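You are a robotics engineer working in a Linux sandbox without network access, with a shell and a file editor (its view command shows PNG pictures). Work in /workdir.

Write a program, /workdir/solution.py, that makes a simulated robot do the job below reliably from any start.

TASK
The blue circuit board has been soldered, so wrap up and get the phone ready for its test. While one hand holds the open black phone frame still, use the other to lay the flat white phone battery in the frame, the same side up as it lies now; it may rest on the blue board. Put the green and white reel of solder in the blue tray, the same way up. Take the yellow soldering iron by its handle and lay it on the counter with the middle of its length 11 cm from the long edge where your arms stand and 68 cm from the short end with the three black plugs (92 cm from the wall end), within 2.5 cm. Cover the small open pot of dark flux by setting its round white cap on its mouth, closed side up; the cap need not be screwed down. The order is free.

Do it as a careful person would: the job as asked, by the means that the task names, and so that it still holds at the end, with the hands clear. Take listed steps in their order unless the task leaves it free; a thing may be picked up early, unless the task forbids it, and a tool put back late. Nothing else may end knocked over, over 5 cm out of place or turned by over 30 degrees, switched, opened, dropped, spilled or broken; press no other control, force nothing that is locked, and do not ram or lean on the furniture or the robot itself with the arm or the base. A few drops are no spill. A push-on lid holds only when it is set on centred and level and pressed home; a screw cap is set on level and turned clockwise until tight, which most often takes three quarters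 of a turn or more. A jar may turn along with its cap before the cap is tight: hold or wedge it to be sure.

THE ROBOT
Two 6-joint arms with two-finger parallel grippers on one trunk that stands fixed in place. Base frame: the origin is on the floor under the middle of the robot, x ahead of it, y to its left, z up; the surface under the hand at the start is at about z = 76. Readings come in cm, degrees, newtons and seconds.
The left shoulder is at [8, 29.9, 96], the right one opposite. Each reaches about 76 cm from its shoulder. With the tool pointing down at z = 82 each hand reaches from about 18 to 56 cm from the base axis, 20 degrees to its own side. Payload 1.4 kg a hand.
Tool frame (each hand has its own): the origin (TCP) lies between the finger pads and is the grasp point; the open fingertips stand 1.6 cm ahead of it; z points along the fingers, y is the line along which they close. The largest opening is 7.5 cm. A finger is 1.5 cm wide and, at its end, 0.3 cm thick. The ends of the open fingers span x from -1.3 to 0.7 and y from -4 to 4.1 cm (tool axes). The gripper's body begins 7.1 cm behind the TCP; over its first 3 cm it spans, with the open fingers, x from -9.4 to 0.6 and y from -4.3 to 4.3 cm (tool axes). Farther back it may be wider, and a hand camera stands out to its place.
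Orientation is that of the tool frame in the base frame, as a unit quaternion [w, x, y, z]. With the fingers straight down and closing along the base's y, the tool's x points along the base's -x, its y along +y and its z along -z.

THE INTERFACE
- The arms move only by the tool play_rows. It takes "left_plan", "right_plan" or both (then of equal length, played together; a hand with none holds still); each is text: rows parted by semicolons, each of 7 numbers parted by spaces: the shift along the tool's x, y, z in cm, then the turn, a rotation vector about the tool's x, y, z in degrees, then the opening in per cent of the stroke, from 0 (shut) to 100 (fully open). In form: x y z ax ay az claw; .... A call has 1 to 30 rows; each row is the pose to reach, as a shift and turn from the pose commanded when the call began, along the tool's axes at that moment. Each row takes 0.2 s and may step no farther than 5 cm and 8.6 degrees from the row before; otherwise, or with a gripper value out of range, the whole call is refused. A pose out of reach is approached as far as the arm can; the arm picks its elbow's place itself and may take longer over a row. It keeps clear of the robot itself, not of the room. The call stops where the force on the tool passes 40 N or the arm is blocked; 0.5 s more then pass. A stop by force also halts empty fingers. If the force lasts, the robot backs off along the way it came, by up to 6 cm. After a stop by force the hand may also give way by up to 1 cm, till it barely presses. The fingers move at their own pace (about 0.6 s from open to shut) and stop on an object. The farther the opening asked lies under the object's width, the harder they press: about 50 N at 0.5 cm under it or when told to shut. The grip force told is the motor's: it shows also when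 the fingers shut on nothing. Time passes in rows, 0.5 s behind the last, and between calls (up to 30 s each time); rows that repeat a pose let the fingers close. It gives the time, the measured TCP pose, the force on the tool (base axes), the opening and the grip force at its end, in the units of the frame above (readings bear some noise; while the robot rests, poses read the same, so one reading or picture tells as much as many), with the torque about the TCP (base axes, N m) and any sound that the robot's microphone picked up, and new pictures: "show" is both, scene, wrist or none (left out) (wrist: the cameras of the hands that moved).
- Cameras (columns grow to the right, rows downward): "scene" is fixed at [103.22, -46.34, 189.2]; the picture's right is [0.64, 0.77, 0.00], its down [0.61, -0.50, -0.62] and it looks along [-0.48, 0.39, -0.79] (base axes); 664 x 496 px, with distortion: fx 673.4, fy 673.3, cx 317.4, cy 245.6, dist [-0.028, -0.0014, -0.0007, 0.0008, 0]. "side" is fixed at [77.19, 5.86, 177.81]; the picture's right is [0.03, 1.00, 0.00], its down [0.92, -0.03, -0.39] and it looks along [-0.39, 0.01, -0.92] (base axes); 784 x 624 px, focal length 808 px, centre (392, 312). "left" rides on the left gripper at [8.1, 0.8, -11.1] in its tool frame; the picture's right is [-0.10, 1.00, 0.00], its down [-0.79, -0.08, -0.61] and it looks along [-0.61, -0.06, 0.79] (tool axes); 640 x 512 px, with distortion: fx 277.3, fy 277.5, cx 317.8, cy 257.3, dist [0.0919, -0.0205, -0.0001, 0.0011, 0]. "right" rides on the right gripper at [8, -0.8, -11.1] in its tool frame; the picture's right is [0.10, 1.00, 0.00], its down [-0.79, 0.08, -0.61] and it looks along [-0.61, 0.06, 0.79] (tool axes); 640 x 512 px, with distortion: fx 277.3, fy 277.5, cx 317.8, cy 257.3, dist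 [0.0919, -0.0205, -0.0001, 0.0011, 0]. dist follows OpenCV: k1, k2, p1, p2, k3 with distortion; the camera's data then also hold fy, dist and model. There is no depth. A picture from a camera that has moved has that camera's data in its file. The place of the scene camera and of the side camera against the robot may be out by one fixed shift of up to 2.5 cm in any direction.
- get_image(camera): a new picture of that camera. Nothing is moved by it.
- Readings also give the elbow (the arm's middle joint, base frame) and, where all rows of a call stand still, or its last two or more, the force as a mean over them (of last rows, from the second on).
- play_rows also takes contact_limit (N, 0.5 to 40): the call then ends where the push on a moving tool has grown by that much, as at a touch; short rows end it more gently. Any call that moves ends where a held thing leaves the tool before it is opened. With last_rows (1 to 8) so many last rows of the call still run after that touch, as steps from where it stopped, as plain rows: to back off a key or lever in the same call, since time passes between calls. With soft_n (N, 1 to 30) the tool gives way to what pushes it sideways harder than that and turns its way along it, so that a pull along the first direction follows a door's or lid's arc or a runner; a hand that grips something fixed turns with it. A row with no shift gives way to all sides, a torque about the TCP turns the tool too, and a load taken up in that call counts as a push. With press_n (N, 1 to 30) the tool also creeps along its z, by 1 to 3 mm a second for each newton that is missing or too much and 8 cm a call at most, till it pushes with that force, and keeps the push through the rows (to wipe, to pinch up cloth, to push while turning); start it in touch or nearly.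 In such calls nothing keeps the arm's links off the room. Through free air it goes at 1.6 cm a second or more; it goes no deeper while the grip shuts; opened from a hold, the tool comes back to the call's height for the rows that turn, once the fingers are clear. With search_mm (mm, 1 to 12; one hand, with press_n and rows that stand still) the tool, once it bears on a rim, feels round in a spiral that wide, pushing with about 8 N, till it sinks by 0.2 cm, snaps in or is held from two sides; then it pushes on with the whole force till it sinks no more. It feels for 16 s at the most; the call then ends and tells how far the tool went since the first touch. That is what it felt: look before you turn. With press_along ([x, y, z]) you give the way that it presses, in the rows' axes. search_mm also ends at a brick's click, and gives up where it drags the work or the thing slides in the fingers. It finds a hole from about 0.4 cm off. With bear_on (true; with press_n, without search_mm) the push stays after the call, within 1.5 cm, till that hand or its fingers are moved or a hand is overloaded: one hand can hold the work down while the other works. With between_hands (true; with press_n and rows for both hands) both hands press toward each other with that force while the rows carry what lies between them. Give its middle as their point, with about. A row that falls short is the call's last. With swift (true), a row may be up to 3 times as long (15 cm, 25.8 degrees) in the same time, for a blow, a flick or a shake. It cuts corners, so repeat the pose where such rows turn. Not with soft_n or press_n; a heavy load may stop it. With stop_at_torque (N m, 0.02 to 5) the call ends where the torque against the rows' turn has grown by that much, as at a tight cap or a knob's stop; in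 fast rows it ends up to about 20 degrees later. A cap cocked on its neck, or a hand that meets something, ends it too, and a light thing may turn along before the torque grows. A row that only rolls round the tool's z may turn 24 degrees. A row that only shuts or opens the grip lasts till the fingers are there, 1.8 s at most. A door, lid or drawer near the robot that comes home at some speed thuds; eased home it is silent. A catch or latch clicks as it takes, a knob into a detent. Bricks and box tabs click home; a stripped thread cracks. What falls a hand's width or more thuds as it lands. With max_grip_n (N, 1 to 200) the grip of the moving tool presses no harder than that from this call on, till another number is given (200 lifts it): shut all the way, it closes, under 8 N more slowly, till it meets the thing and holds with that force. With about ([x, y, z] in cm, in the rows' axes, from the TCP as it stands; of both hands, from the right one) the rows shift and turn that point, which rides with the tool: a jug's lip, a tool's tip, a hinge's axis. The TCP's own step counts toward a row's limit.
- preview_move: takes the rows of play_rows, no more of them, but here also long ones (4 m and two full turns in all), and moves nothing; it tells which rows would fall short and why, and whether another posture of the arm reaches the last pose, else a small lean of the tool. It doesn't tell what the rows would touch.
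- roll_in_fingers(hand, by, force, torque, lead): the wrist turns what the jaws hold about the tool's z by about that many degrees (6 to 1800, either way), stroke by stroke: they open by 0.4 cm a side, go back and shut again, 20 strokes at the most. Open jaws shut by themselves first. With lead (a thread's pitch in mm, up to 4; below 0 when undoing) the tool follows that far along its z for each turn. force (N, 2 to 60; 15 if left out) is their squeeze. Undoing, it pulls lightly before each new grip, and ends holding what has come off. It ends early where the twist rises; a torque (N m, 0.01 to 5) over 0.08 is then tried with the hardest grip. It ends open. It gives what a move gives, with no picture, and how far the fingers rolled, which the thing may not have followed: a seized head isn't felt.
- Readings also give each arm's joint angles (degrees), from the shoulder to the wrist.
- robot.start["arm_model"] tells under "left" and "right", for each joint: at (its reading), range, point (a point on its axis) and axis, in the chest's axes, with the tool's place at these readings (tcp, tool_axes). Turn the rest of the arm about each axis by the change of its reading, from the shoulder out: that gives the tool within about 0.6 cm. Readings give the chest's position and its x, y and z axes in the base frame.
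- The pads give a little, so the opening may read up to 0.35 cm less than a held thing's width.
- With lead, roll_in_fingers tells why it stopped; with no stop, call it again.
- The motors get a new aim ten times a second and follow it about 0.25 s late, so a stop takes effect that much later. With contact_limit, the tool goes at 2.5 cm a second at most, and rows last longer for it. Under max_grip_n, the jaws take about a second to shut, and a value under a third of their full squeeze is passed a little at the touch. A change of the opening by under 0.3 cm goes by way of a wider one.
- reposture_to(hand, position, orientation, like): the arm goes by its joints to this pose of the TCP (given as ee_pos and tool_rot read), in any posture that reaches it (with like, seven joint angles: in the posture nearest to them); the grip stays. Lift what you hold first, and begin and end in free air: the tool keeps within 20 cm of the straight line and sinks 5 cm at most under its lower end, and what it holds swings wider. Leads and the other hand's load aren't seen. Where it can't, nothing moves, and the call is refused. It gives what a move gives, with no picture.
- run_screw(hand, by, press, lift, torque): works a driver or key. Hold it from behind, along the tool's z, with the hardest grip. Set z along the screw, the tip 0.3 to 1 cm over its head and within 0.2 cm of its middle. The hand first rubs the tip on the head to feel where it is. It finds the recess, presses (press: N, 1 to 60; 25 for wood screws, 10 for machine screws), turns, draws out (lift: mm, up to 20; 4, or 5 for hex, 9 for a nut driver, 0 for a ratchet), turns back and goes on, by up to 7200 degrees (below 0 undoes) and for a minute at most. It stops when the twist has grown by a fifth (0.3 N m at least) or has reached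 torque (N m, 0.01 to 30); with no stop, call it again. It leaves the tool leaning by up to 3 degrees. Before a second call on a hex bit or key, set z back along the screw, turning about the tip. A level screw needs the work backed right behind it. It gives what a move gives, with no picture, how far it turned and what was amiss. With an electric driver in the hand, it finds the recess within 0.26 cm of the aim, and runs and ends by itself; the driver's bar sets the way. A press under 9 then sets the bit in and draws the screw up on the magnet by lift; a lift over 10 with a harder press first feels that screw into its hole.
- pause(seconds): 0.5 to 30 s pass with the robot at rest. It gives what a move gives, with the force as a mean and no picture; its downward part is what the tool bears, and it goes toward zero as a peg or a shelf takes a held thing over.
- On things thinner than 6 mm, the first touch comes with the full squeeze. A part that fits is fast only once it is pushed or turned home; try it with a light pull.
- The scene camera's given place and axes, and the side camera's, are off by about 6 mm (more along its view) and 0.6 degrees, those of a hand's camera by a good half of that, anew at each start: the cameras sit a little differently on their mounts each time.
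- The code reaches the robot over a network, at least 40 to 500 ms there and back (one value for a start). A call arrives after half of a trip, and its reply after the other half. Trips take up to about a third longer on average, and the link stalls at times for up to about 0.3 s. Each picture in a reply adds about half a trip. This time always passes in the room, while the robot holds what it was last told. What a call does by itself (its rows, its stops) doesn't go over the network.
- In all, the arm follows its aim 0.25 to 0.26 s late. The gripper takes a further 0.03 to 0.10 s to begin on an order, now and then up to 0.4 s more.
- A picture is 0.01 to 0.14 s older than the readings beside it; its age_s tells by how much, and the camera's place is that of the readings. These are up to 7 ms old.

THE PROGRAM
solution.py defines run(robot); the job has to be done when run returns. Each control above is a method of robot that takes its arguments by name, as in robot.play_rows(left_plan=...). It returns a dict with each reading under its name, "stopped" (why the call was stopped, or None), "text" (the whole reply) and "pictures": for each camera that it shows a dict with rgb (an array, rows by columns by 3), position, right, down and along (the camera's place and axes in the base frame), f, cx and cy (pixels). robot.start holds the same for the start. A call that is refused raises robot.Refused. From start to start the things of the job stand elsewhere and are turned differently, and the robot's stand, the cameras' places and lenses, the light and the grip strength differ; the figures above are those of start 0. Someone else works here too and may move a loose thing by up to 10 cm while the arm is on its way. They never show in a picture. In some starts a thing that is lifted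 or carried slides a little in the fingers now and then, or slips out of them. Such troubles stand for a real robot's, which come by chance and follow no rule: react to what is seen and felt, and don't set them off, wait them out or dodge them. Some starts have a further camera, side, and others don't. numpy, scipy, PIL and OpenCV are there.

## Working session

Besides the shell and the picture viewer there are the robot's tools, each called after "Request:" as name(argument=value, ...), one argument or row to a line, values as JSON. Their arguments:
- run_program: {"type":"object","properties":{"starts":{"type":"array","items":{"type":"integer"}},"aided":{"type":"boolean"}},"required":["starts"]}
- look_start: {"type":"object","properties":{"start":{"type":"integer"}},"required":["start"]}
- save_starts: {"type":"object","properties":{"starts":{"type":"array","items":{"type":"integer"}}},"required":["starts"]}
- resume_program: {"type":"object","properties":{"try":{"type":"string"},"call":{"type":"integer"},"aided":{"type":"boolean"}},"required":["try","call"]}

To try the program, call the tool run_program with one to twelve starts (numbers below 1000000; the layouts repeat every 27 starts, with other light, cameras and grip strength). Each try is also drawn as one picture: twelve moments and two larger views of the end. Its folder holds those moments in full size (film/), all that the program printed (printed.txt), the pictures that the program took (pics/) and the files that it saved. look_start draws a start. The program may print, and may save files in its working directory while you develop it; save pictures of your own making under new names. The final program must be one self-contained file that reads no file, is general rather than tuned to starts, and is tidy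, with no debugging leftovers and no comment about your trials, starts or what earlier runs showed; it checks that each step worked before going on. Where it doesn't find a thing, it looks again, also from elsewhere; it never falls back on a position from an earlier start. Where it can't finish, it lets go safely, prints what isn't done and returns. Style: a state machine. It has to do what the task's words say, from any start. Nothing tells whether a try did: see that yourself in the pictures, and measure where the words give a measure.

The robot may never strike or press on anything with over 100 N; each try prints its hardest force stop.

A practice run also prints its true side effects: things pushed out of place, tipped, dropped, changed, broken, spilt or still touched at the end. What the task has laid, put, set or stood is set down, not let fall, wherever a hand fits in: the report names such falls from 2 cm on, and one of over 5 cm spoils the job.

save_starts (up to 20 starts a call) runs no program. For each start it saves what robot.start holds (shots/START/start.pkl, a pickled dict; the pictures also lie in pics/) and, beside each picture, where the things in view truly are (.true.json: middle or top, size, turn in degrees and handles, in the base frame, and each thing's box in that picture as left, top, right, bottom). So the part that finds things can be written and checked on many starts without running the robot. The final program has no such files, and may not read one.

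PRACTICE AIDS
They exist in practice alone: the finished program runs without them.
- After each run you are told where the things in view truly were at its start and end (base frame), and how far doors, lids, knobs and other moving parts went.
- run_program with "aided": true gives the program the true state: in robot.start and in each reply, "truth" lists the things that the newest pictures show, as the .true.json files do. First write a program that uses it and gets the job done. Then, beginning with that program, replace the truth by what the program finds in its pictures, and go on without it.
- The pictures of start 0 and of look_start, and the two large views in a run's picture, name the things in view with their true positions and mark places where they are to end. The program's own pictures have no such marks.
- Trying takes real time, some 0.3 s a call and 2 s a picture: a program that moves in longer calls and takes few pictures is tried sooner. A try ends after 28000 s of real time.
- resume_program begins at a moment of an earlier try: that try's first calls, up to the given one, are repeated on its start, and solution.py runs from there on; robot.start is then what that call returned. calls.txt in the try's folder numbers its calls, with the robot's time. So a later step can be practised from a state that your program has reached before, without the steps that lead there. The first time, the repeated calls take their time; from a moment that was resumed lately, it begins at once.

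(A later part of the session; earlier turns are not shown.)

Request:
run_program(
  starts=[1036,1037,1038,1039,1040,1041,1042,1043,1044,1045,1046,1047],
)

```text
start 1036: the program ran to its end; ended at 487 s after 266 calls; force stops 0; side effects: none; picture: runs/060_start1036/film.png
truly, at the start (base frame, cm): phone frame middle [54.5, 13.5, 76.3], turned -92.0 degrees; white phone battery middle [50.2, 27.2, 76.5], turned 53.0 degrees; solder reel middle [58.3, -43.2, 77.5], turned -157.0 degrees; blue parts tray top [50.5, -17.0, 76.3], turned -90.0 degrees; yellow soldering iron middle [63.3, 5.1, 77.1], turned 121.0 degrees; repair counter top [59.0, 18.0, 76.0], turned -90.0 degrees; white flux pot cap middle [49.8, 39.0, 76.5], turned -90.0 degrees; small flux pot middle [63.6, 28.8, 78.3], turned 115.0 degrees; blue circuit board middle [55.1, 14.9, 76.4], turned -94.0 degrees; blue parts tray middle [50.5, -17.0, 76.8], turned -90.0 degrees; yellow cord middle [51.9, 34.0, 76.7]; tiny port board middle [59.3, 16.3, 76.1], turned -90.0 degrees; metal shield plate middle [60.2, -12.5, 76.5], turned -128.0 degrees; black speaker module middle [63.5, 21.8, 76.2], turned -77.0 degrees; glass screen guard middle [61.7, -12.0, 76.1], turned -151.0 degrees; green precision screwdriver middle [58.0, 38.2, 76.6], turned -25.0 degrees
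truly, at the end (base frame, cm): phone frame middle [54.8, 13.7, 76.3], turned -91.0 degrees; white phone battery middle [54.4, 14.9, 76.7], turned -89.0 degrees; solder reel middle [50.7, -15.5, 77.9], turned -150.0 degrees; blue parts tray top [50.5, -17.0, 76.3], turned -90.0 degrees; yellow soldering iron middle [56.1, -3.8, 77.1], turned -169.0 degrees; repair counter top [59.0, 18.0, 76.0], turned -90.0 degrees; white flux pot cap middle [63.7, 28.6, 80.7], turned -95.0 degrees; small flux pot middle [63.7, 28.6, 78.3], turned 115.0 degrees; yellow cord middle [52.5, 34.8, 76.7]; green precision screwdriver middle [58.0, 38.2, 76.6], turned -25.0 degrees; blue parts tray middle [50.5, -17.0, 76.8], turned -90.0 degrees; burnt flux crumb middle [58.2, 28.2, 76.1], turned -90.0 degrees; cream cord middle [56.6, 47.5, 77.4]; black usb plug middle [50.9, 54.2, 76.3], turned 116.0 degrees; long black lead middle [60.5, 42.5, 76.8]; grey adapter middle [61.8, 46.6, 78.8], turned -106.0 degrees
truly, parts that move: warmer key slides from 0 (shut) to 2 (open) mm: -0 at the start, -0 to -0 on the way, -0 at the end; top steel drawer slides from 0 (shut) to 465 (open) mm: 0 at the start, 0 to 0 on the way, 0 at the end
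approach: the reel is no longer where it was

start 1037: the program ran to its end; ended at 406 s after 261 calls; force stops 0; side effects: none; picture: runs/060_start1037/film.png
truly, at the start (base frame, cm): phone frame middle [54.5, 13.5, 76.3], turned -92.0 degrees; white phone battery middle [52.1, 28.0, 76.3], turned -166.0 degrees; solder reel middle [59.9, -42.1, 77.5], turned 33.0 degrees; blue parts tray top [50.5, -17.0, 76.3], turned -90.0 degrees; yellow soldering iron middle [63.3, 5.1, 77.1], turned 121.0 degrees; repair counter top [59.0, 18.0, 76.0], turned -90.0 degrees; white flux pot cap middle [49.8, 39.0, 76.5], turned -90.0 degrees; small flux pot middle [61.6, 28.2, 78.3], turned 33.0 degrees; blue parts tray middle [50.5, -17.0, 76.8], turned -90.0 degrees; blue circuit board middle [55.1, 14.9, 76.4], turned -94.0 degrees; yellow cord middle [51.9, 34.0, 76.7]; tiny port board middle [59.3, 16.3, 76.1], turned -90.0 degrees; metal shield plate middle [60.2, -12.5, 76.5], turned -128.0 degrees; glass screen guard middle [61.7, -12.0, 76.1], turned -151.0 degrees; black speaker module middle [63.5, 21.8, 76.2], turned -77.0 degrees; black back cover middle [62.4, -12.1, 76.3], turned -128.0 degrees
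truly, at the end (base frame, cm): phone frame middle [54.7, 13.8, 76.3], turned -88.0 degrees; white phone battery middle [54.4, 15.0, 76.7], turned 91.0 degrees; solder reel middle [51.5, -17.6, 77.9], turned 35.0 degrees; blue parts tray top [50.5, -17.0, 76.3], turned -90.0 degrees; yellow soldering iron middle [56.8, -3.4, 77.1], turned -174.0 degrees; repair counter top [59.0, 18.0, 76.0], turned -90.0 degrees; white flux pot cap middle [61.6, 27.6, 80.7], turned -90.0 degrees; small flux pot middle [61.6, 27.6, 78.3], turned 33.0 degrees; yellow cord middle [52.6, 34.8, 76.7]; green precision screwdriver middle [58.0, 38.2, 76.6], turned -25.0 degrees; blue parts tray middle [50.5, -17.0, 76.8], turned -90.0 degrees; burnt flux crumb middle [58.2, 28.2, 76.1], turned -90.0 degrees; cream cord middle [56.6, 47.5, 77.4]; black usb plug middle [50.9, 54.2, 76.3], turned 116.0 degrees; long black lead middle [60.5, 42.5, 76.8]; blue circuit board middle [55.4, 15.3, 76.4], turned -91.0 degrees
truly, parts that move: warmer key slides from 0 (shut) to 2 (open) mm: -0 at the start, -0 to -0 on the way, -0 at the end; top steel drawer slides from 0 (shut) to 465 (open) mm: 0 at the start, 0 to 0 on the way, 0 at the end

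start 1038: the program ran to its end; ended at 373 s after 253 calls; force stops 0; side effects: none; picture: runs/060_start1038/film.png
truly, at the start (base frame, cm): phone frame middle [54.5, 13.5, 76.3], turned -92.0 degrees; white phone battery middle [51.2, 28.0, 76.3], turned 29.0 degrees; solder reel middle [51.1, -34.5, 77.5], turned -146.0 degrees; blue parts tray top [50.5, -17.0, 76.3], turned -90.0 degrees; yellow soldering iron middle [63.3, 5.1, 77.1], turned 121.0 degrees; repair counter top [59.0, 18.0, 76.0], turned -90.0 degrees; white flux pot cap middle [49.8, 39.0, 76.5], turned -90.0 degrees; small flux pot middle [62.2, 29.6, 78.3], turned 43.0 degrees; blue circuit board middle [55.1, 14.9, 76.4], turned -94.0 degrees; blue parts tray middle [50.5, -17.0, 76.8], turned -90.0 degrees; yellow cord middle [51.9, 33.9, 76.7]; tiny port board middle [59.3, 16.3, 76.1], turned -90.0 degrees; black speaker module middle [63.5, 21.8, 76.2], turned -77.0 degrees; metal shield plate middle [60.2, -12.5, 76.5], turned -128.0 degrees; green precision screwdriver middle [58.0, 38.2, 76.6], turned -25.0 degrees; glass screen guard middle [61.7, -12.0, 76.1], turned -151.0 degrees
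truly, at the end (base frame, cm): phone frame middle [54.5, 13.6, 76.3], turned -89.0 degrees; white phone battery middle [54.6, 15.1, 76.7], turned -90.0 degrees; solder reel middle [50.4, -15.7, 77.9], turned -144.0 degrees; blue parts tray top [50.5, -17.0, 76.3], turned -90.0 degrees; yellow soldering iron middle [56.1, -4.1, 77.1], turned -171.0 degrees; repair counter top [59.0, 18.0, 76.0], turned -90.0 degrees; white flux pot cap middle [61.9, 29.2, 80.7], turned -95.0 degrees; small flux pot middle [61.9, 29.2, 78.3], turned 43.0 degrees; yellow cord middle [52.6, 34.7, 76.7]; green precision screwdriver middle [58.0, 38.2, 76.6], turned -25.0 degrees; blue parts tray middle [50.5, -17.0, 76.8], turned -90.0 degrees; burnt flux crumb middle [58.2, 28.2, 76.1], turned -90.0 degrees; cream cord middle [56.6, 47.5, 77.4]; long black lead middle [60.5, 42.5, 76.8]; black usb plug middle [50.9, 54.2, 76.3], turned 116.0 degrees; grey adapter middle [61.8, 46.6, 78.8], turned -106.0 degrees
truly, parts that move: warmer key slides from 0 (shut) to 2 (open) mm: -0 at the start, -0 to -0 on the way, -0 at the end

start 1039: the program ran to its end; ended at 386 s after 249 calls; force stops 0; side effects: none; picture: runs/060_start1039/film.png
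truly, at the start (base frame, cm): phone frame middle [49.5, 13.5, 76.3], turned -92.0 degrees; white phone battery middle [45.6, 29.7, 76.3], turned -26.0 degrees; solder reel middle [54.0, -30.6, 77.5], turned -179.0 degrees; blue parts tray top [45.5, -17.0, 76.3], turned -90.0 degrees; yellow soldering iron middle [58.3, 5.1, 77.1], turned 121.0 degrees; repair counter top [54.0, 18.0, 76.0], turned -90.0 degrees; white flux pot cap middle [44.8, 39.0, 76.5], turned -90.0 degrees; small flux pot middle [58.7, 30.4, 78.3], turned -83.0 degrees; yellow cord middle [46.9, 33.9, 76.7]; blue circuit board middle [50.1, 14.9, 76.4], turned -94.0 degrees; blue parts tray middle [45.5, -17.0, 76.8], turned -90.0 degrees; tiny port board middle [54.3, 16.3, 76.1], turned -90.0 degrees; green precision screwdriver middle [53.0, 38.2, 76.6], turned -25.0 degrees; black speaker module middle [58.5, 21.8, 76.2], turned -77.0 degrees; green charging board middle [60.2, 23.7, 76.1], turned -58.0 degrees; metal shield plate middle [55.2, -12.5, 76.5], turned -128.0 degrees
truly, at the end (base frame, cm): phone frame middle [49.7, 13.8, 76.3], turned -91.0 degrees; white phone battery middle [49.9, 15.1, 76.7], turned -91.0 degrees; solder reel middle [46.1, -15.6, 77.9], turned -179.0 degrees; blue parts tray top [45.5, -17.0, 76.3], turned -90.0 degrees; yellow soldering iron middle [51.6, -3.7, 77.1], turned -171.0 degrees; repair counter top [54.0, 18.0, 76.0], turned -90.0 degrees; white flux pot cap middle [58.6, 30.4, 80.7], turned -92.0 degrees; small flux pot middle [58.6, 30.4, 78.3], turned -84.0 degrees; yellow cord middle [47.5, 34.7, 76.7]; green precision screwdriver middle [53.0, 38.2, 76.6], turned -25.0 degrees; burnt flux crumb middle [53.2, 28.2, 76.1], turned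 -90.0 degrees; cream cord middle [51.6, 47.5, 77.4]; blue parts tray middle [45.5, -17.0, 76.8], turned -90.0 degrees; long black lead middle [55.5, 42.5, 76.8]; grey adapter middle [56.8, 46.6, 78.8], turned -106.0 degrees; black usb plug middle [45.9, 54.2, 76.3], turned 116.0 degrees
truly, parts that move: warmer key slides from 0 (shut) to 2 (open) mm: -0 at the start, -0 to -0 on the way, -0 at the end

start 1040: the program ran to its end; ended at 512 s after 293 calls; force stops 0; side effects: none; picture: runs/060_start1040/film.png
truly, at the start (base frame, cm): phone frame middle [54.5, 13.5, 76.3], turned -92.0 degrees; white phone battery middle [51.5, 27.8, 76.3], turned 101.0 degrees; solder reel middle [60.0, -42.7, 77.5], turned -84.0 degrees; blue parts tray top [53.2, -24.7, 76.3], turned -175.0 degrees; yellow soldering iron middle [63.3, 5.1, 77.1], turned 121.0 degrees; repair counter top [59.0, 18.0, 76.0], turned -90.0 degrees; white flux pot cap middle [49.8, 39.0, 76.5], turned -90.0 degrees; small flux pot middle [62.2, 31.5, 78.3], turned -24.0 degrees; blue circuit board middle [55.1, 14.9, 76.4], turned -94.0 degrees; yellow cord middle [51.9, 34.0, 76.7]; blue parts tray middle [53.2, -24.7, 76.8], turned -175.0 degrees; tiny port board middle [59.3, 16.4, 76.1], turned -90.0 degrees; metal shield plate middle [60.2, -12.5, 76.5], turned -128.0 degrees; green precision screwdriver middle [58.0, 38.2, 76.6], turned -25.0 degrees; black speaker module middle [63.5, 21.8, 76.2], turned -77.0 degrees; glass screen guard middle [61.7, -12.0, 76.1], turned -151.0 degrees
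truly, at the end (base frame, cm): phone frame middle [54.8, 13.8, 76.3], turned -91.0 degrees; white phone battery middle [54.6, 15.2, 76.7], turned 89.0 degrees; solder reel middle [52.2, -24.7, 77.9], turned -84.0 degrees; blue parts tray top [53.2, -24.7, 76.3], turned -175.0 degrees; yellow soldering iron middle [56.7, -4.2, 77.1], turned -171.0 degrees; repair counter top [59.0, 18.0, 76.0], turned -90.0 degrees; white flux pot cap middle [62.2, 31.1, 80.7], turned -73.0 degrees; small flux pot middle [62.2, 31.1, 78.3], turned -25.0 degrees; yellow cord middle [52.6, 34.7, 76.7]; blue parts tray middle [53.2, -24.7, 76.8], turned -175.0 degrees; green precision screwdriver middle [58.0, 38.2, 76.6], turned -25.0 degrees; burnt flux crumb middle [58.2, 28.2, 76.1], turned -90.0 degrees; cream cord middle [56.6, 47.5, 77.4]; black usb plug middle [50.9, 54.2, 76.3], turned 116.0 degrees; long black lead middle [60.5, 42.5, 76.8]; grey adapter middle [61.8, 46.6, 78.8], turned -106.0 degrees
truly, parts that move: warmer key slides from 0 (shut) to 2 (open) mm: -0 at the start, -0 to -0 on the way, -0 at the end; top steel drawer slides from 0 (shut) to 465 (open) mm: 0 at the start, 0 to 0 on the way, 0 at the end
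lift: a move was stopped: stopped in row 2 (left hand): the held thing left the tool; the commanded pose is now the measured one

start 1041: the program ran to its end; ended at 369 s after 247 calls; force stops 0; side effects: none; picture: runs/060_start1041/film.png
truly, at the start (base frame, cm): phone frame middle [49.5, 13.5, 76.3], turned -92.0 degrees; white phone battery middle [44.6, 26.9, 76.5], turned -73.0 degrees; solder reel middle [45.8, -34.9, 77.5], turned 5.0 degrees; blue parts tray top [45.5, -17.0, 76.3], turned -90.0 degrees; yellow soldering iron middle [58.3, 5.1, 77.1], turned 121.0 degrees; repair counter top [54.0, 18.0, 76.0], turned -90.0 degrees; white flux pot cap middle [44.8, 39.0, 76.5], turned -90.0 degrees; small flux pot middle [59.6, 30.6, 78.3], turned 148.0 degrees; blue circuit board middle [50.1, 14.9, 76.4], turned -94.0 degrees; blue parts tray middle [45.5, -17.0, 76.8], turned -90.0 degrees; yellow cord middle [46.9, 34.0, 76.7]; tiny port board middle [54.3, 16.3, 76.1], turned -90.0 degrees; metal shield plate middle [55.2, -12.5, 76.5], turned -128.0 degrees; black speaker module middle [58.5, 21.8, 76.2], turned -77.0 degrees; glass screen guard middle [56.7, -12.0, 76.1], turned -151.0 degrees; green precision screwdriver middle [53.0, 38.2, 76.6], turned -25.0 degrees
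truly, at the end (base frame, cm): phone frame middle [49.8, 13.8, 76.3], turned -91.0 degrees; white phone battery middle [49.8, 15.2, 76.7], turned -93.0 degrees; solder reel middle [45.9, -18.0, 77.9], turned 5.0 degrees; blue parts tray top [45.5, -17.0, 76.3], turned -90.0 degrees; yellow soldering iron middle [51.2, -3.4, 77.1], turned -172.0 degrees; repair counter top [54.0, 18.0, 76.0], turned -90.0 degrees; white flux pot cap middle [59.6, 30.6, 80.7], turned -110.0 degrees; small flux pot middle [59.6, 30.6, 78.3], turned 148.0 degrees; yellow cord middle [47.5, 34.8, 76.7]; green precision screwdriver middle [53.0, 38.2, 76.6], turned -25.0 degrees; burnt flux crumb middle [53.2, 28.2, 76.1], turned -90.0 degrees; cream cord middle [51.6, 47.5, 77.4]; blue parts tray middle [45.5, -17.0, 76.8], turned -90.0 degrees; long black lead middle [55.5, 42.5, 76.8]; grey adapter middle [56.8, 46.6, 78.8], turned -106.0 degrees; thin black wire middle [57.8, 38.2, 76.2]
truly, parts that move: warmer key slides from 0 (shut) to 2 (open) mm: -0 at the start, -0 to -0 on the way, -0 at the end

start 1042: the program ran to its end; ended at 432 s after 252 calls; force stops 0; side effects: none; picture: runs/060_start1042/film.png
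truly, at the start (base frame, cm): phone frame middle [49.5, 13.5, 76.3], turned -92.0 degrees; white phone battery middle [47.4, 26.7, 76.3], turned 175.0 degrees; solder reel middle [43.9, -45.1, 77.5], turned -35.0 degrees; blue parts tray top [45.5, -17.0, 76.3], turned -90.0 degrees; yellow soldering iron middle [58.3, 5.1, 77.1], turned 121.0 degrees; repair counter top [54.0, 18.0, 76.0], turned -90.0 degrees; white flux pot cap middle [44.8, 39.0, 76.5], turned -90.0 degrees; small flux pot middle [57.5, 30.7, 78.3], turned 46.0 degrees; blue circuit board middle [50.1, 14.9, 76.4], turned -94.0 degrees; blue parts tray middle [45.5, -17.0, 76.8], turned -90.0 degrees; tiny port board middle [54.3, 16.3, 76.1], turned -90.0 degrees; yellow cord middle [46.9, 34.0, 76.7]; metal shield plate middle [55.2, -12.5, 76.5], turned -128.0 degrees; black speaker module middle [58.5, 21.8, 76.2], turned -77.0 degrees; glass screen guard middle [56.7, -12.0, 76.1], turned -151.0 degrees; black back cover middle [57.4, -12.1, 76.3], turned -128.0 degrees
truly, at the end (base frame, cm): phone frame middle [49.6, 14.0, 76.3], turned -88.0 degrees; white phone battery middle [49.7, 14.9, 76.7], turned 90.0 degrees; solder reel middle [45.2, -17.7, 77.9], turned -34.0 degrees; blue parts tray top [45.5, -17.0, 76.3], turned -90.0 degrees; yellow soldering iron middle [51.3, -3.7, 77.1], turned -170.0 degrees; repair counter top [54.0, 18.0, 76.0], turned -90.0 degrees; white flux pot cap middle [57.5, 30.5, 80.7], turned -89.0 degrees; small flux pot middle [57.5, 30.5, 78.3], turned 47.0 degrees; yellow cord middle [47.6, 34.8, 76.7]; green precision screwdriver middle [53.0, 38.2, 76.6], turned -25.0 degrees; burnt flux crumb middle [53.2, 28.2, 76.1], turned -90.0 degrees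; cream cord middle [51.6, 47.5, 77.4]; blue parts tray middle [45.5, -17.0, 76.8], turned -90.0 degrees; long black lead middle [55.5, 42.5, 76.8]; grey adapter middle [56.8, 46.6, 78.8], turned -106.0 degrees; thin black wire middle [57.8, 38.2, 76.2]
truly, parts that move: warmer key slides from 0 (shut) to 2 (open) mm: -0 at the start, -0 to -0 on the way, -0 at the end

start 1043: the program ran to its end; ended at 460 s after 267 calls; force stops 0; side effects: none; picture: runs/060_start1043/film.png
truly, at the start (base frame, cm): phone frame middle [49.5, 18.5, 76.3], turned -92.0 degrees; white phone battery middle [45.2, 32.6, 76.3], turned -149.0 degrees; solder reel middle [49.2, -29.7, 77.5], turned -54.0 degrees; blue parts tray top [45.5, -12.0, 76.3], turned -90.0 degrees; yellow soldering iron middle [58.3, 10.1, 77.1], turned 121.0 degrees; repair counter top [54.0, 23.0, 76.0], turned -90.0 degrees; white flux pot cap middle [44.8, 44.0, 76.5], turned -90.0 degrees; small flux pot middle [59.7, 36.4, 78.3], turned -64.0 degrees; blue parts tray middle [45.5, -12.0, 76.8], turned -90.0 degrees; warmer key middle [63.7, -30.2, 81.6], slid to -0.0 (shut 0.0, open 0.2); steel pry rod middle [60.8, -20.5, 76.3], turned -108.0 degrees; metal shield plate middle [55.2, -7.5, 76.5], turned -128.0 degrees; screen warmer middle [66.2, -39.5, 79.3], turned -90.0 degrees; white wall charger middle [62.0, -12.7, 77.1], turned -105.0 degrees; glass screen guard middle [56.7, -7.0, 76.1], turned -151.0 degrees; black back cover middle [57.4, -7.1, 76.3], turned -128.0 degrees
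truly, at the end (base frame, cm): phone frame middle [49.7, 18.9, 76.3], turned -91.0 degrees; white phone battery middle [49.7, 20.0, 76.7], turned 89.0 degrees; solder reel middle [45.0, -12.5, 77.9], turned -54.0 degrees; blue parts tray top [45.5, -12.0, 76.3], turned -90.0 degrees; yellow soldering iron middle [51.5, 1.3, 77.1], turned -172.0 degrees; repair counter top [54.0, 23.0, 76.0], turned -90.0 degrees; white flux pot cap middle [59.8, 35.9, 80.7], turned -112.0 degrees; small flux pot middle [59.8, 35.9, 78.3], turned -66.0 degrees; yellow cord middle [47.4, 39.8, 76.7]; burnt flux crumb middle [53.2, 33.2, 76.1], turned -90.0 degrees; green precision screwdriver middle [53.0, 43.2, 76.6], turned -25.0 degrees; blue circuit board middle [50.3, 20.3, 76.4], turned -93.0 degrees; tiny port board middle [54.4, 21.4, 76.1], turned -91.0 degrees; black speaker module middle [58.5, 26.8, 76.2], turned -77.0 degrees; long black lead middle [55.5, 47.5, 76.8]; cream cord middle [51.6, 52.5, 77.4]
truly, parts that move: warmer key slides from 0 (shut) to 2 (open) mm: -0 at the start, -0 to -0 on the way, -0 at the end; top steel drawer slides from 0 (shut) to 465 (open) mm: 0 at the start, 0 to 0 on the way, 0 at the end
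approach: the reel is no longer where it was

start 1044: the program ran to its end; ended at 470 s after 247 calls; force stops 0; side effects: none; picture: runs/060_start1044/film.png
truly, at the start (base frame, cm): phone frame middle [54.5, 13.5, 76.3], turned -92.0 degrees; white phone battery middle [49.0, 26.6, 76.3], turned 85.0 degrees; solder reel middle [51.2, -43.0, 77.5], turned -22.0 degrees; blue parts tray top [50.5, -17.0, 76.3], turned -90.0 degrees; yellow soldering iron middle [63.3, 5.1, 77.1], turned 121.0 degrees; repair counter top [59.0, 18.0, 76.0], turned -90.0 degrees; white flux pot cap middle [49.8, 39.0, 76.5], turned -90.0 degrees; small flux pot middle [60.4, 27.6, 78.3], turned 177.0 degrees; blue parts tray middle [50.5, -17.0, 76.8], turned -90.0 degrees; blue circuit board middle [55.1, 14.9, 76.4], turned -94.0 degrees; yellow cord middle [51.9, 34.0, 76.7]; tiny port board middle [59.3, 16.4, 76.1], turned -90.0 degrees; metal shield plate middle [60.2, -12.5, 76.5], turned -128.0 degrees; green precision screwdriver middle [58.0, 38.2, 76.6], turned -25.0 degrees; black speaker module middle [63.5, 21.8, 76.2], turned -77.0 degrees; glass screen guard middle [61.7, -12.0, 76.1], turned -151.0 degrees
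truly, at the end (base frame, cm): phone frame middle [54.8, 13.8, 76.3], turned -91.0 degrees; white phone battery middle [55.0, 15.0, 76.7], turned 88.0 degrees; solder reel middle [50.8, -17.9, 77.9], turned -1.0 degrees; blue parts tray top [50.5, -17.0, 76.3], turned -90.0 degrees; yellow soldering iron middle [56.3, -4.1, 77.1], turned -168.0 degrees; repair counter top [59.0, 18.0, 76.0], turned -90.0 degrees; white flux pot cap middle [60.3, 27.5, 80.7], turned -85.0 degrees; small flux pot middle [60.3, 27.5, 78.3], turned 177.0 degrees; yellow cord middle [52.5, 34.9, 76.7]; green precision screwdriver middle [58.0, 38.2, 76.6], turned -25.0 degrees; blue parts tray middle [50.5, -17.0, 76.8], turned -90.0 degrees; burnt flux crumb middle [58.2, 28.2, 76.1], turned -90.0 degrees; cream cord middle [56.6, 47.5, 77.4]; black usb plug middle [50.9, 54.2, 76.3], turned 116.0 degrees; long black lead middle [60.5, 42.5, 76.8]; blue circuit board middle [55.3, 15.3, 76.4], turned -93.0 degrees
truly, parts that move: warmer key slides from 0 (shut) to 2 (open) mm: -0 at the start, -0 to -0 on the way, -0 at the end; top steel drawer slides from 0 (shut) to 465 (open) mm: 0 at the start, 0 to 0 on the way, 0 at the end

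start 1045: the program ran to its end; ended at 361 s after 244 calls; force stops 0; side effects: none; picture: runs/060_start1045/film.png
truly, at the start (base frame, cm): phone frame middle [44.5, 18.5, 76.3], turned -92.0 degrees; white phone battery middle [41.5, 32.2, 76.3], turned -17.0 degrees; solder reel middle [42.6, -30.7, 77.5], turned 58.0 degrees; blue parts tray top [40.5, -12.0, 76.3], turned -90.0 degrees; yellow soldering iron middle [53.3, 10.1, 77.1], turned 121.0 degrees; repair counter top [49.0, 23.0, 76.0], turned -90.0 degrees; white flux pot cap middle [39.8, 44.0, 76.5], turned -90.0 degrees; small flux pot middle [53.5, 35.2, 78.3], turned 86.0 degrees; blue parts tray middle [40.5, -12.0, 76.8], turned -90.0 degrees; yellow cord middle [41.9, 39.0, 76.7]; blue circuit board middle [45.1, 19.9, 76.4], turned -94.0 degrees; tiny port board middle [49.3, 21.3, 76.1], turned -90.0 degrees; metal shield plate middle [50.2, -7.5, 76.5], turned -128.0 degrees; green precision screwdriver middle [48.0, 43.2, 76.6], turned -25.0 degrees; black speaker module middle [53.5, 26.8, 76.2], turned -77.0 degrees; glass screen guard middle [51.7, -7.0, 76.1], turned -151.0 degrees
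truly, at the end (base frame, cm): phone frame middle [44.8, 18.9, 76.3], turned -91.0 degrees; white phone battery middle [44.3, 20.1, 76.7], turned -92.0 degrees; solder reel middle [41.7, -12.4, 77.9], turned 59.0 degrees; blue parts tray top [40.5, -12.0, 76.3], turned -90.0 degrees; yellow soldering iron middle [46.5, 1.2, 77.1], turned -171.0 degrees; repair counter top [49.0, 23.0, 76.0], turned -90.0 degrees; white flux pot cap middle [53.5, 35.0, 80.7], turned -100.0 degrees; small flux pot middle [53.5, 35.0, 78.3], turned 87.0 degrees; yellow cord middle [42.6, 39.8, 76.7]; burnt flux crumb middle [48.2, 33.2, 76.1], turned -90.0 degrees; green precision screwdriver middle [48.0, 43.2, 76.6], turned -25.0 degrees; blue circuit board middle [45.4, 20.3, 76.4], turned -93.0 degrees; tiny port board middle [49.4, 21.4, 76.1], turned -91.0 degrees; black speaker module middle [53.5, 26.8, 76.2], turned -77.0 degrees; long black lead middle [50.5, 47.5, 76.8]; thin black wire middle [52.8, 43.2, 76.2]
truly, parts that move: warmer key slides from 0 (shut) to 2 (open) mm: -0 at the start, -0 to -0 on the way, -0 at the end

start 1046: the program ran to its end; ended at 405 s after 250 calls; force stops 0; side effects: none; picture: runs/060_start1046/film.png
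truly, at the start (base frame, cm): phone frame middle [54.5, 13.5, 76.3], turned -92.0 degrees; white phone battery middle [51.5, 25.2, 76.3], turned -43.0 degrees; solder reel middle [49.0, -40.0, 77.5], turned -6.0 degrees; blue parts tray top [49.5, -19.7, 76.3], turned -91.0 degrees; yellow soldering iron middle [63.3, 5.1, 77.1], turned 121.0 degrees; repair counter top [59.0, 18.0, 76.0], turned -90.0 degrees; white flux pot cap middle [49.8, 39.0, 76.5], turned -90.0 degrees; small flux pot middle [61.1, 30.3, 78.3], turned 139.0 degrees; blue parts tray middle [49.5, -19.7, 76.8], turned -91.0 degrees; blue circuit board middle [55.1, 14.9, 76.4], turned -94.0 degrees; yellow cord middle [51.9, 34.0, 76.7]; tiny port board middle [59.3, 16.3, 76.1], turned -90.0 degrees; metal shield plate middle [60.2, -12.5, 76.5], turned -128.0 degrees; black speaker module middle [63.5, 21.8, 76.2], turned -77.0 degrees; glass screen guard middle [61.7, -12.0, 76.1], turned -151.0 degrees; black back cover middle [62.4, -12.1, 76.3], turned -128.0 degrees
truly, at the end (base frame, cm): phone frame middle [54.8, 13.8, 76.3], turned -91.0 degrees; white phone battery middle [54.7, 15.2, 76.7], turned -91.0 degrees; solder reel middle [49.8, -20.6, 77.9], turned -5.0 degrees; blue parts tray top [49.5, -19.7, 76.3], turned -91.0 degrees; yellow soldering iron middle [56.0, -4.0, 77.1], turned -171.0 degrees; repair counter top [59.0, 18.0, 76.0], turned -90.0 degrees; white flux pot cap middle [61.2, 30.0, 80.7], turned -70.0 degrees; small flux pot middle [61.2, 30.0, 78.3], turned 139.0 degrees; yellow cord middle [52.5, 34.7, 76.7]; blue parts tray middle [49.5, -19.7, 76.8], turned -91.0 degrees; green precision screwdriver middle [58.0, 38.2, 76.6], turned -25.0 degrees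; burnt flux crumb middle [58.2, 28.2, 76.1], turned -90.0 degrees; cream cord middle [56.6, 47.5, 77.4]; black usb plug middle [50.9, 54.2, 76.3], turned 116.0 degrees; long black lead middle [60.5, 42.5, 76.8]; blue circuit board middle [55.2, 15.2, 76.4], turned -93.0 degrees
truly, parts that move: warmer key slides from 0 (shut) to 2 (open) mm: -0 at the start, -0 to -0 on the way, -0 at the end

start 1047: the program ran to its end; ended at 485 s after 279 calls; force stops 0; side effects: none; picture: runs/060_start1047/film.png
truly, at the start (base frame, cm): phone frame middle [49.5, 13.5, 76.3], turned -92.0 degrees; white phone battery middle [45.5, 25.9, 76.3], turned -91.0 degrees; solder reel middle [51.5, -37.8, 77.5], turned -120.0 degrees; blue parts tray top [45.5, -17.0, 76.3], turned -90.0 degrees; yellow soldering iron middle [58.3, 5.1, 77.1], turned 121.0 degrees; repair counter top [54.0, 18.0, 76.0], turned -90.0 degrees; white flux pot cap middle [44.8, 39.0, 76.5], turned -90.0 degrees; small flux pot middle [58.6, 30.6, 78.3], turned 111.0 degrees; yellow cord middle [46.9, 34.0, 76.7]; blue circuit board middle [50.1, 14.9, 76.4], turned -94.0 degrees; blue parts tray middle [45.5, -17.0, 76.8], turned -90.0 degrees; green precision screwdriver middle [53.0, 38.2, 76.6], turned -25.0 degrees; tiny port board middle [54.3, 16.3, 76.1], turned -90.0 degrees; black speaker module middle [58.5, 21.8, 76.2], turned -77.0 degrees; green charging board middle [60.2, 23.7, 76.1], turned -58.0 degrees; long black lead middle [55.5, 42.5, 76.8]
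truly, at the end (base frame, cm): phone frame middle [49.6, 14.0, 76.3], turned -89.0 degrees; white phone battery middle [49.7, 15.0, 76.7], turned -90.0 degrees; solder reel middle [45.0, -16.2, 77.9], turned -119.0 degrees; blue parts tray top [45.5, -17.0, 76.3], turned -90.0 degrees; yellow soldering iron middle [51.2, -3.6, 77.1], turned -171.0 degrees; repair counter top [54.0, 18.0, 76.0], turned -90.0 degrees; white flux pot cap middle [58.7, 30.4, 80.7], turned -111.0 degrees; small flux pot middle [58.7, 30.4, 78.3], turned 111.0 degrees; yellow cord middle [47.6, 34.8, 76.7]; green precision screwdriver middle [53.0, 38.2, 76.6], turned -25.0 degrees; burnt flux crumb middle [53.2, 28.2, 76.1], turned -90.0 degrees; cream cord middle [51.6, 47.5, 77.4]; long black lead middle [55.5, 42.5, 76.8]; blue parts tray middle [45.5, -17.0, 76.8], turned -90.0 degrees; grey adapter middle [56.8, 46.6, 78.8], turned -106.0 degrees; thin black wire middle [57.8, 38.2, 76.2]
truly, parts that move: warmer key slides from 0 (shut) to 2 (open) mm: -0 at the start, -0 to -0 on the way, -0 at the end
grasp: the hand skidded as it closed on the cap
```

View /workdir/runs/060_start1040/film.png

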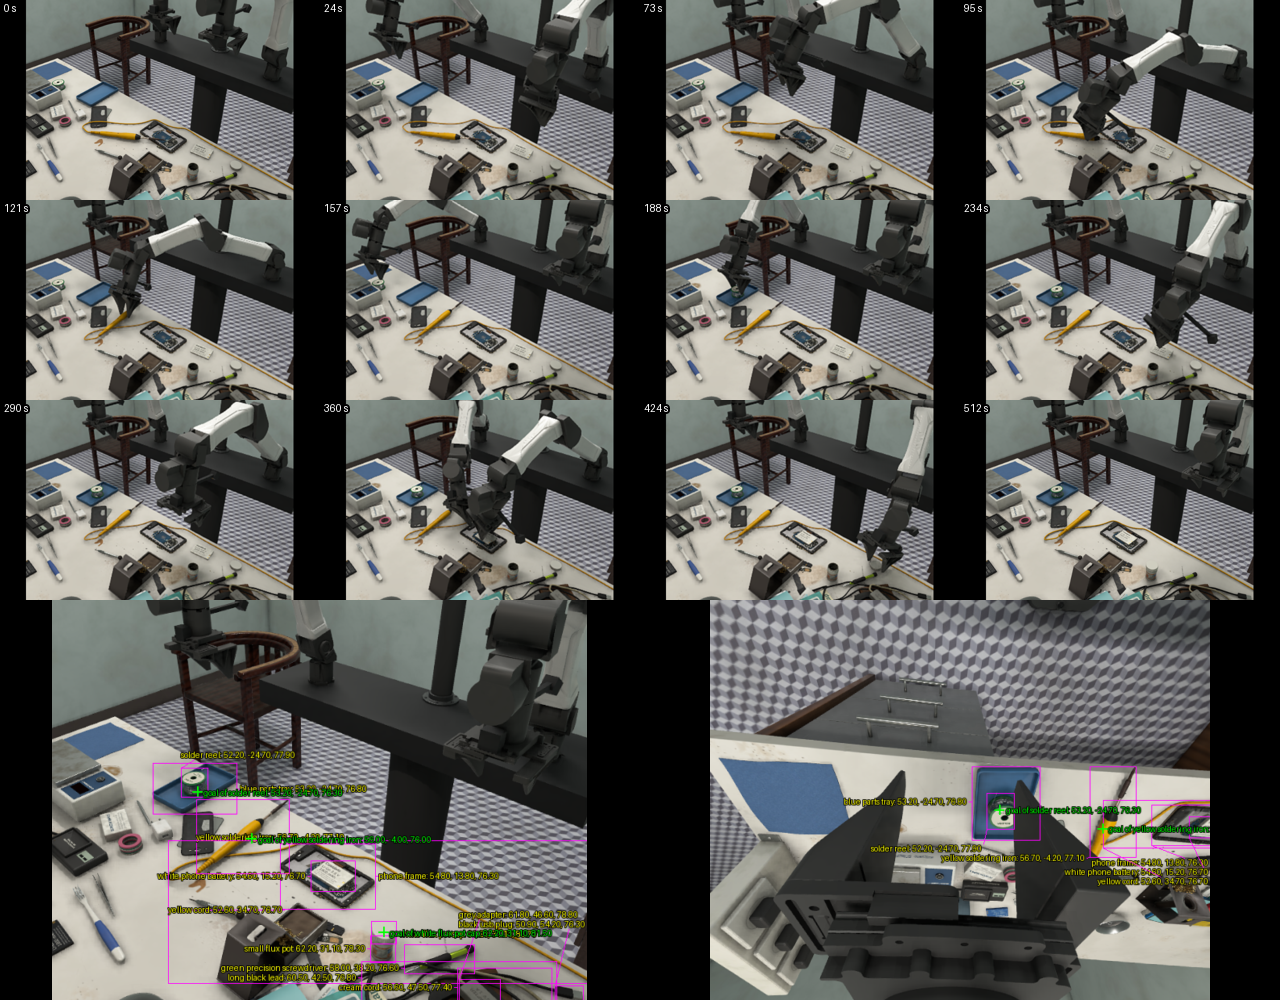

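```bash
cd /workdir; ls runs/060_start1040 runs/060_start1040/film; grep -n -i "stop\|left the" runs/060_start1040/calls.txt | head -3; ls runs/060_start1040/pics | grep png | tr '\n' ' ' | cut -c1-1500
```

```text
runs/060_start1040:
calls.txt
film
film.png
pics
printed.txt
solution.py

runs/060_start1040/film:
00_0s.png
01_24s.png
02_73s.png
03_95s.png
04_121s.png
05_157s.png
06_188s.png
07_234s.png
08_290s.png
09_360s.png
10_424s.png
11_512s.png
000_left.png 000_right.png 000_scene.png 000_side.png 005_left.png 005_right.png 007_left.png 007_right.png 010_left.png 010_right.png 012_left.png 012_right.png 016_left.png 016_right.png 018_left.png 018_right.png 021_left.png 021_right.png 023_left.png 023_right.png 027_left.png 030_left.png 034_left.png 046_left.png 055_left.png 078_left.png 080_left.png 084_right.png 086_right.png 089_right.png 091_right.png 094_right.png 105_right.png 114_right.png 134_right.png 136_right.png 140_left.png 142_left.png 144_left.png 147_left.png 151_left.png 165_left.png 184_left.png 186_left.png 188_left.png 191_left.png 194_left.png 208_left.png 218_right.png 232_left.png 256_left.png 258_left.png 261_left.png 264_left.png 266_left.png 268_left.png 271_left.png 285_left.png 291_left.png 312_left.png 314_left.png 318_left.png 320_left.png 323_right.png 325_right.png 329_left.png 331_left.png 
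```

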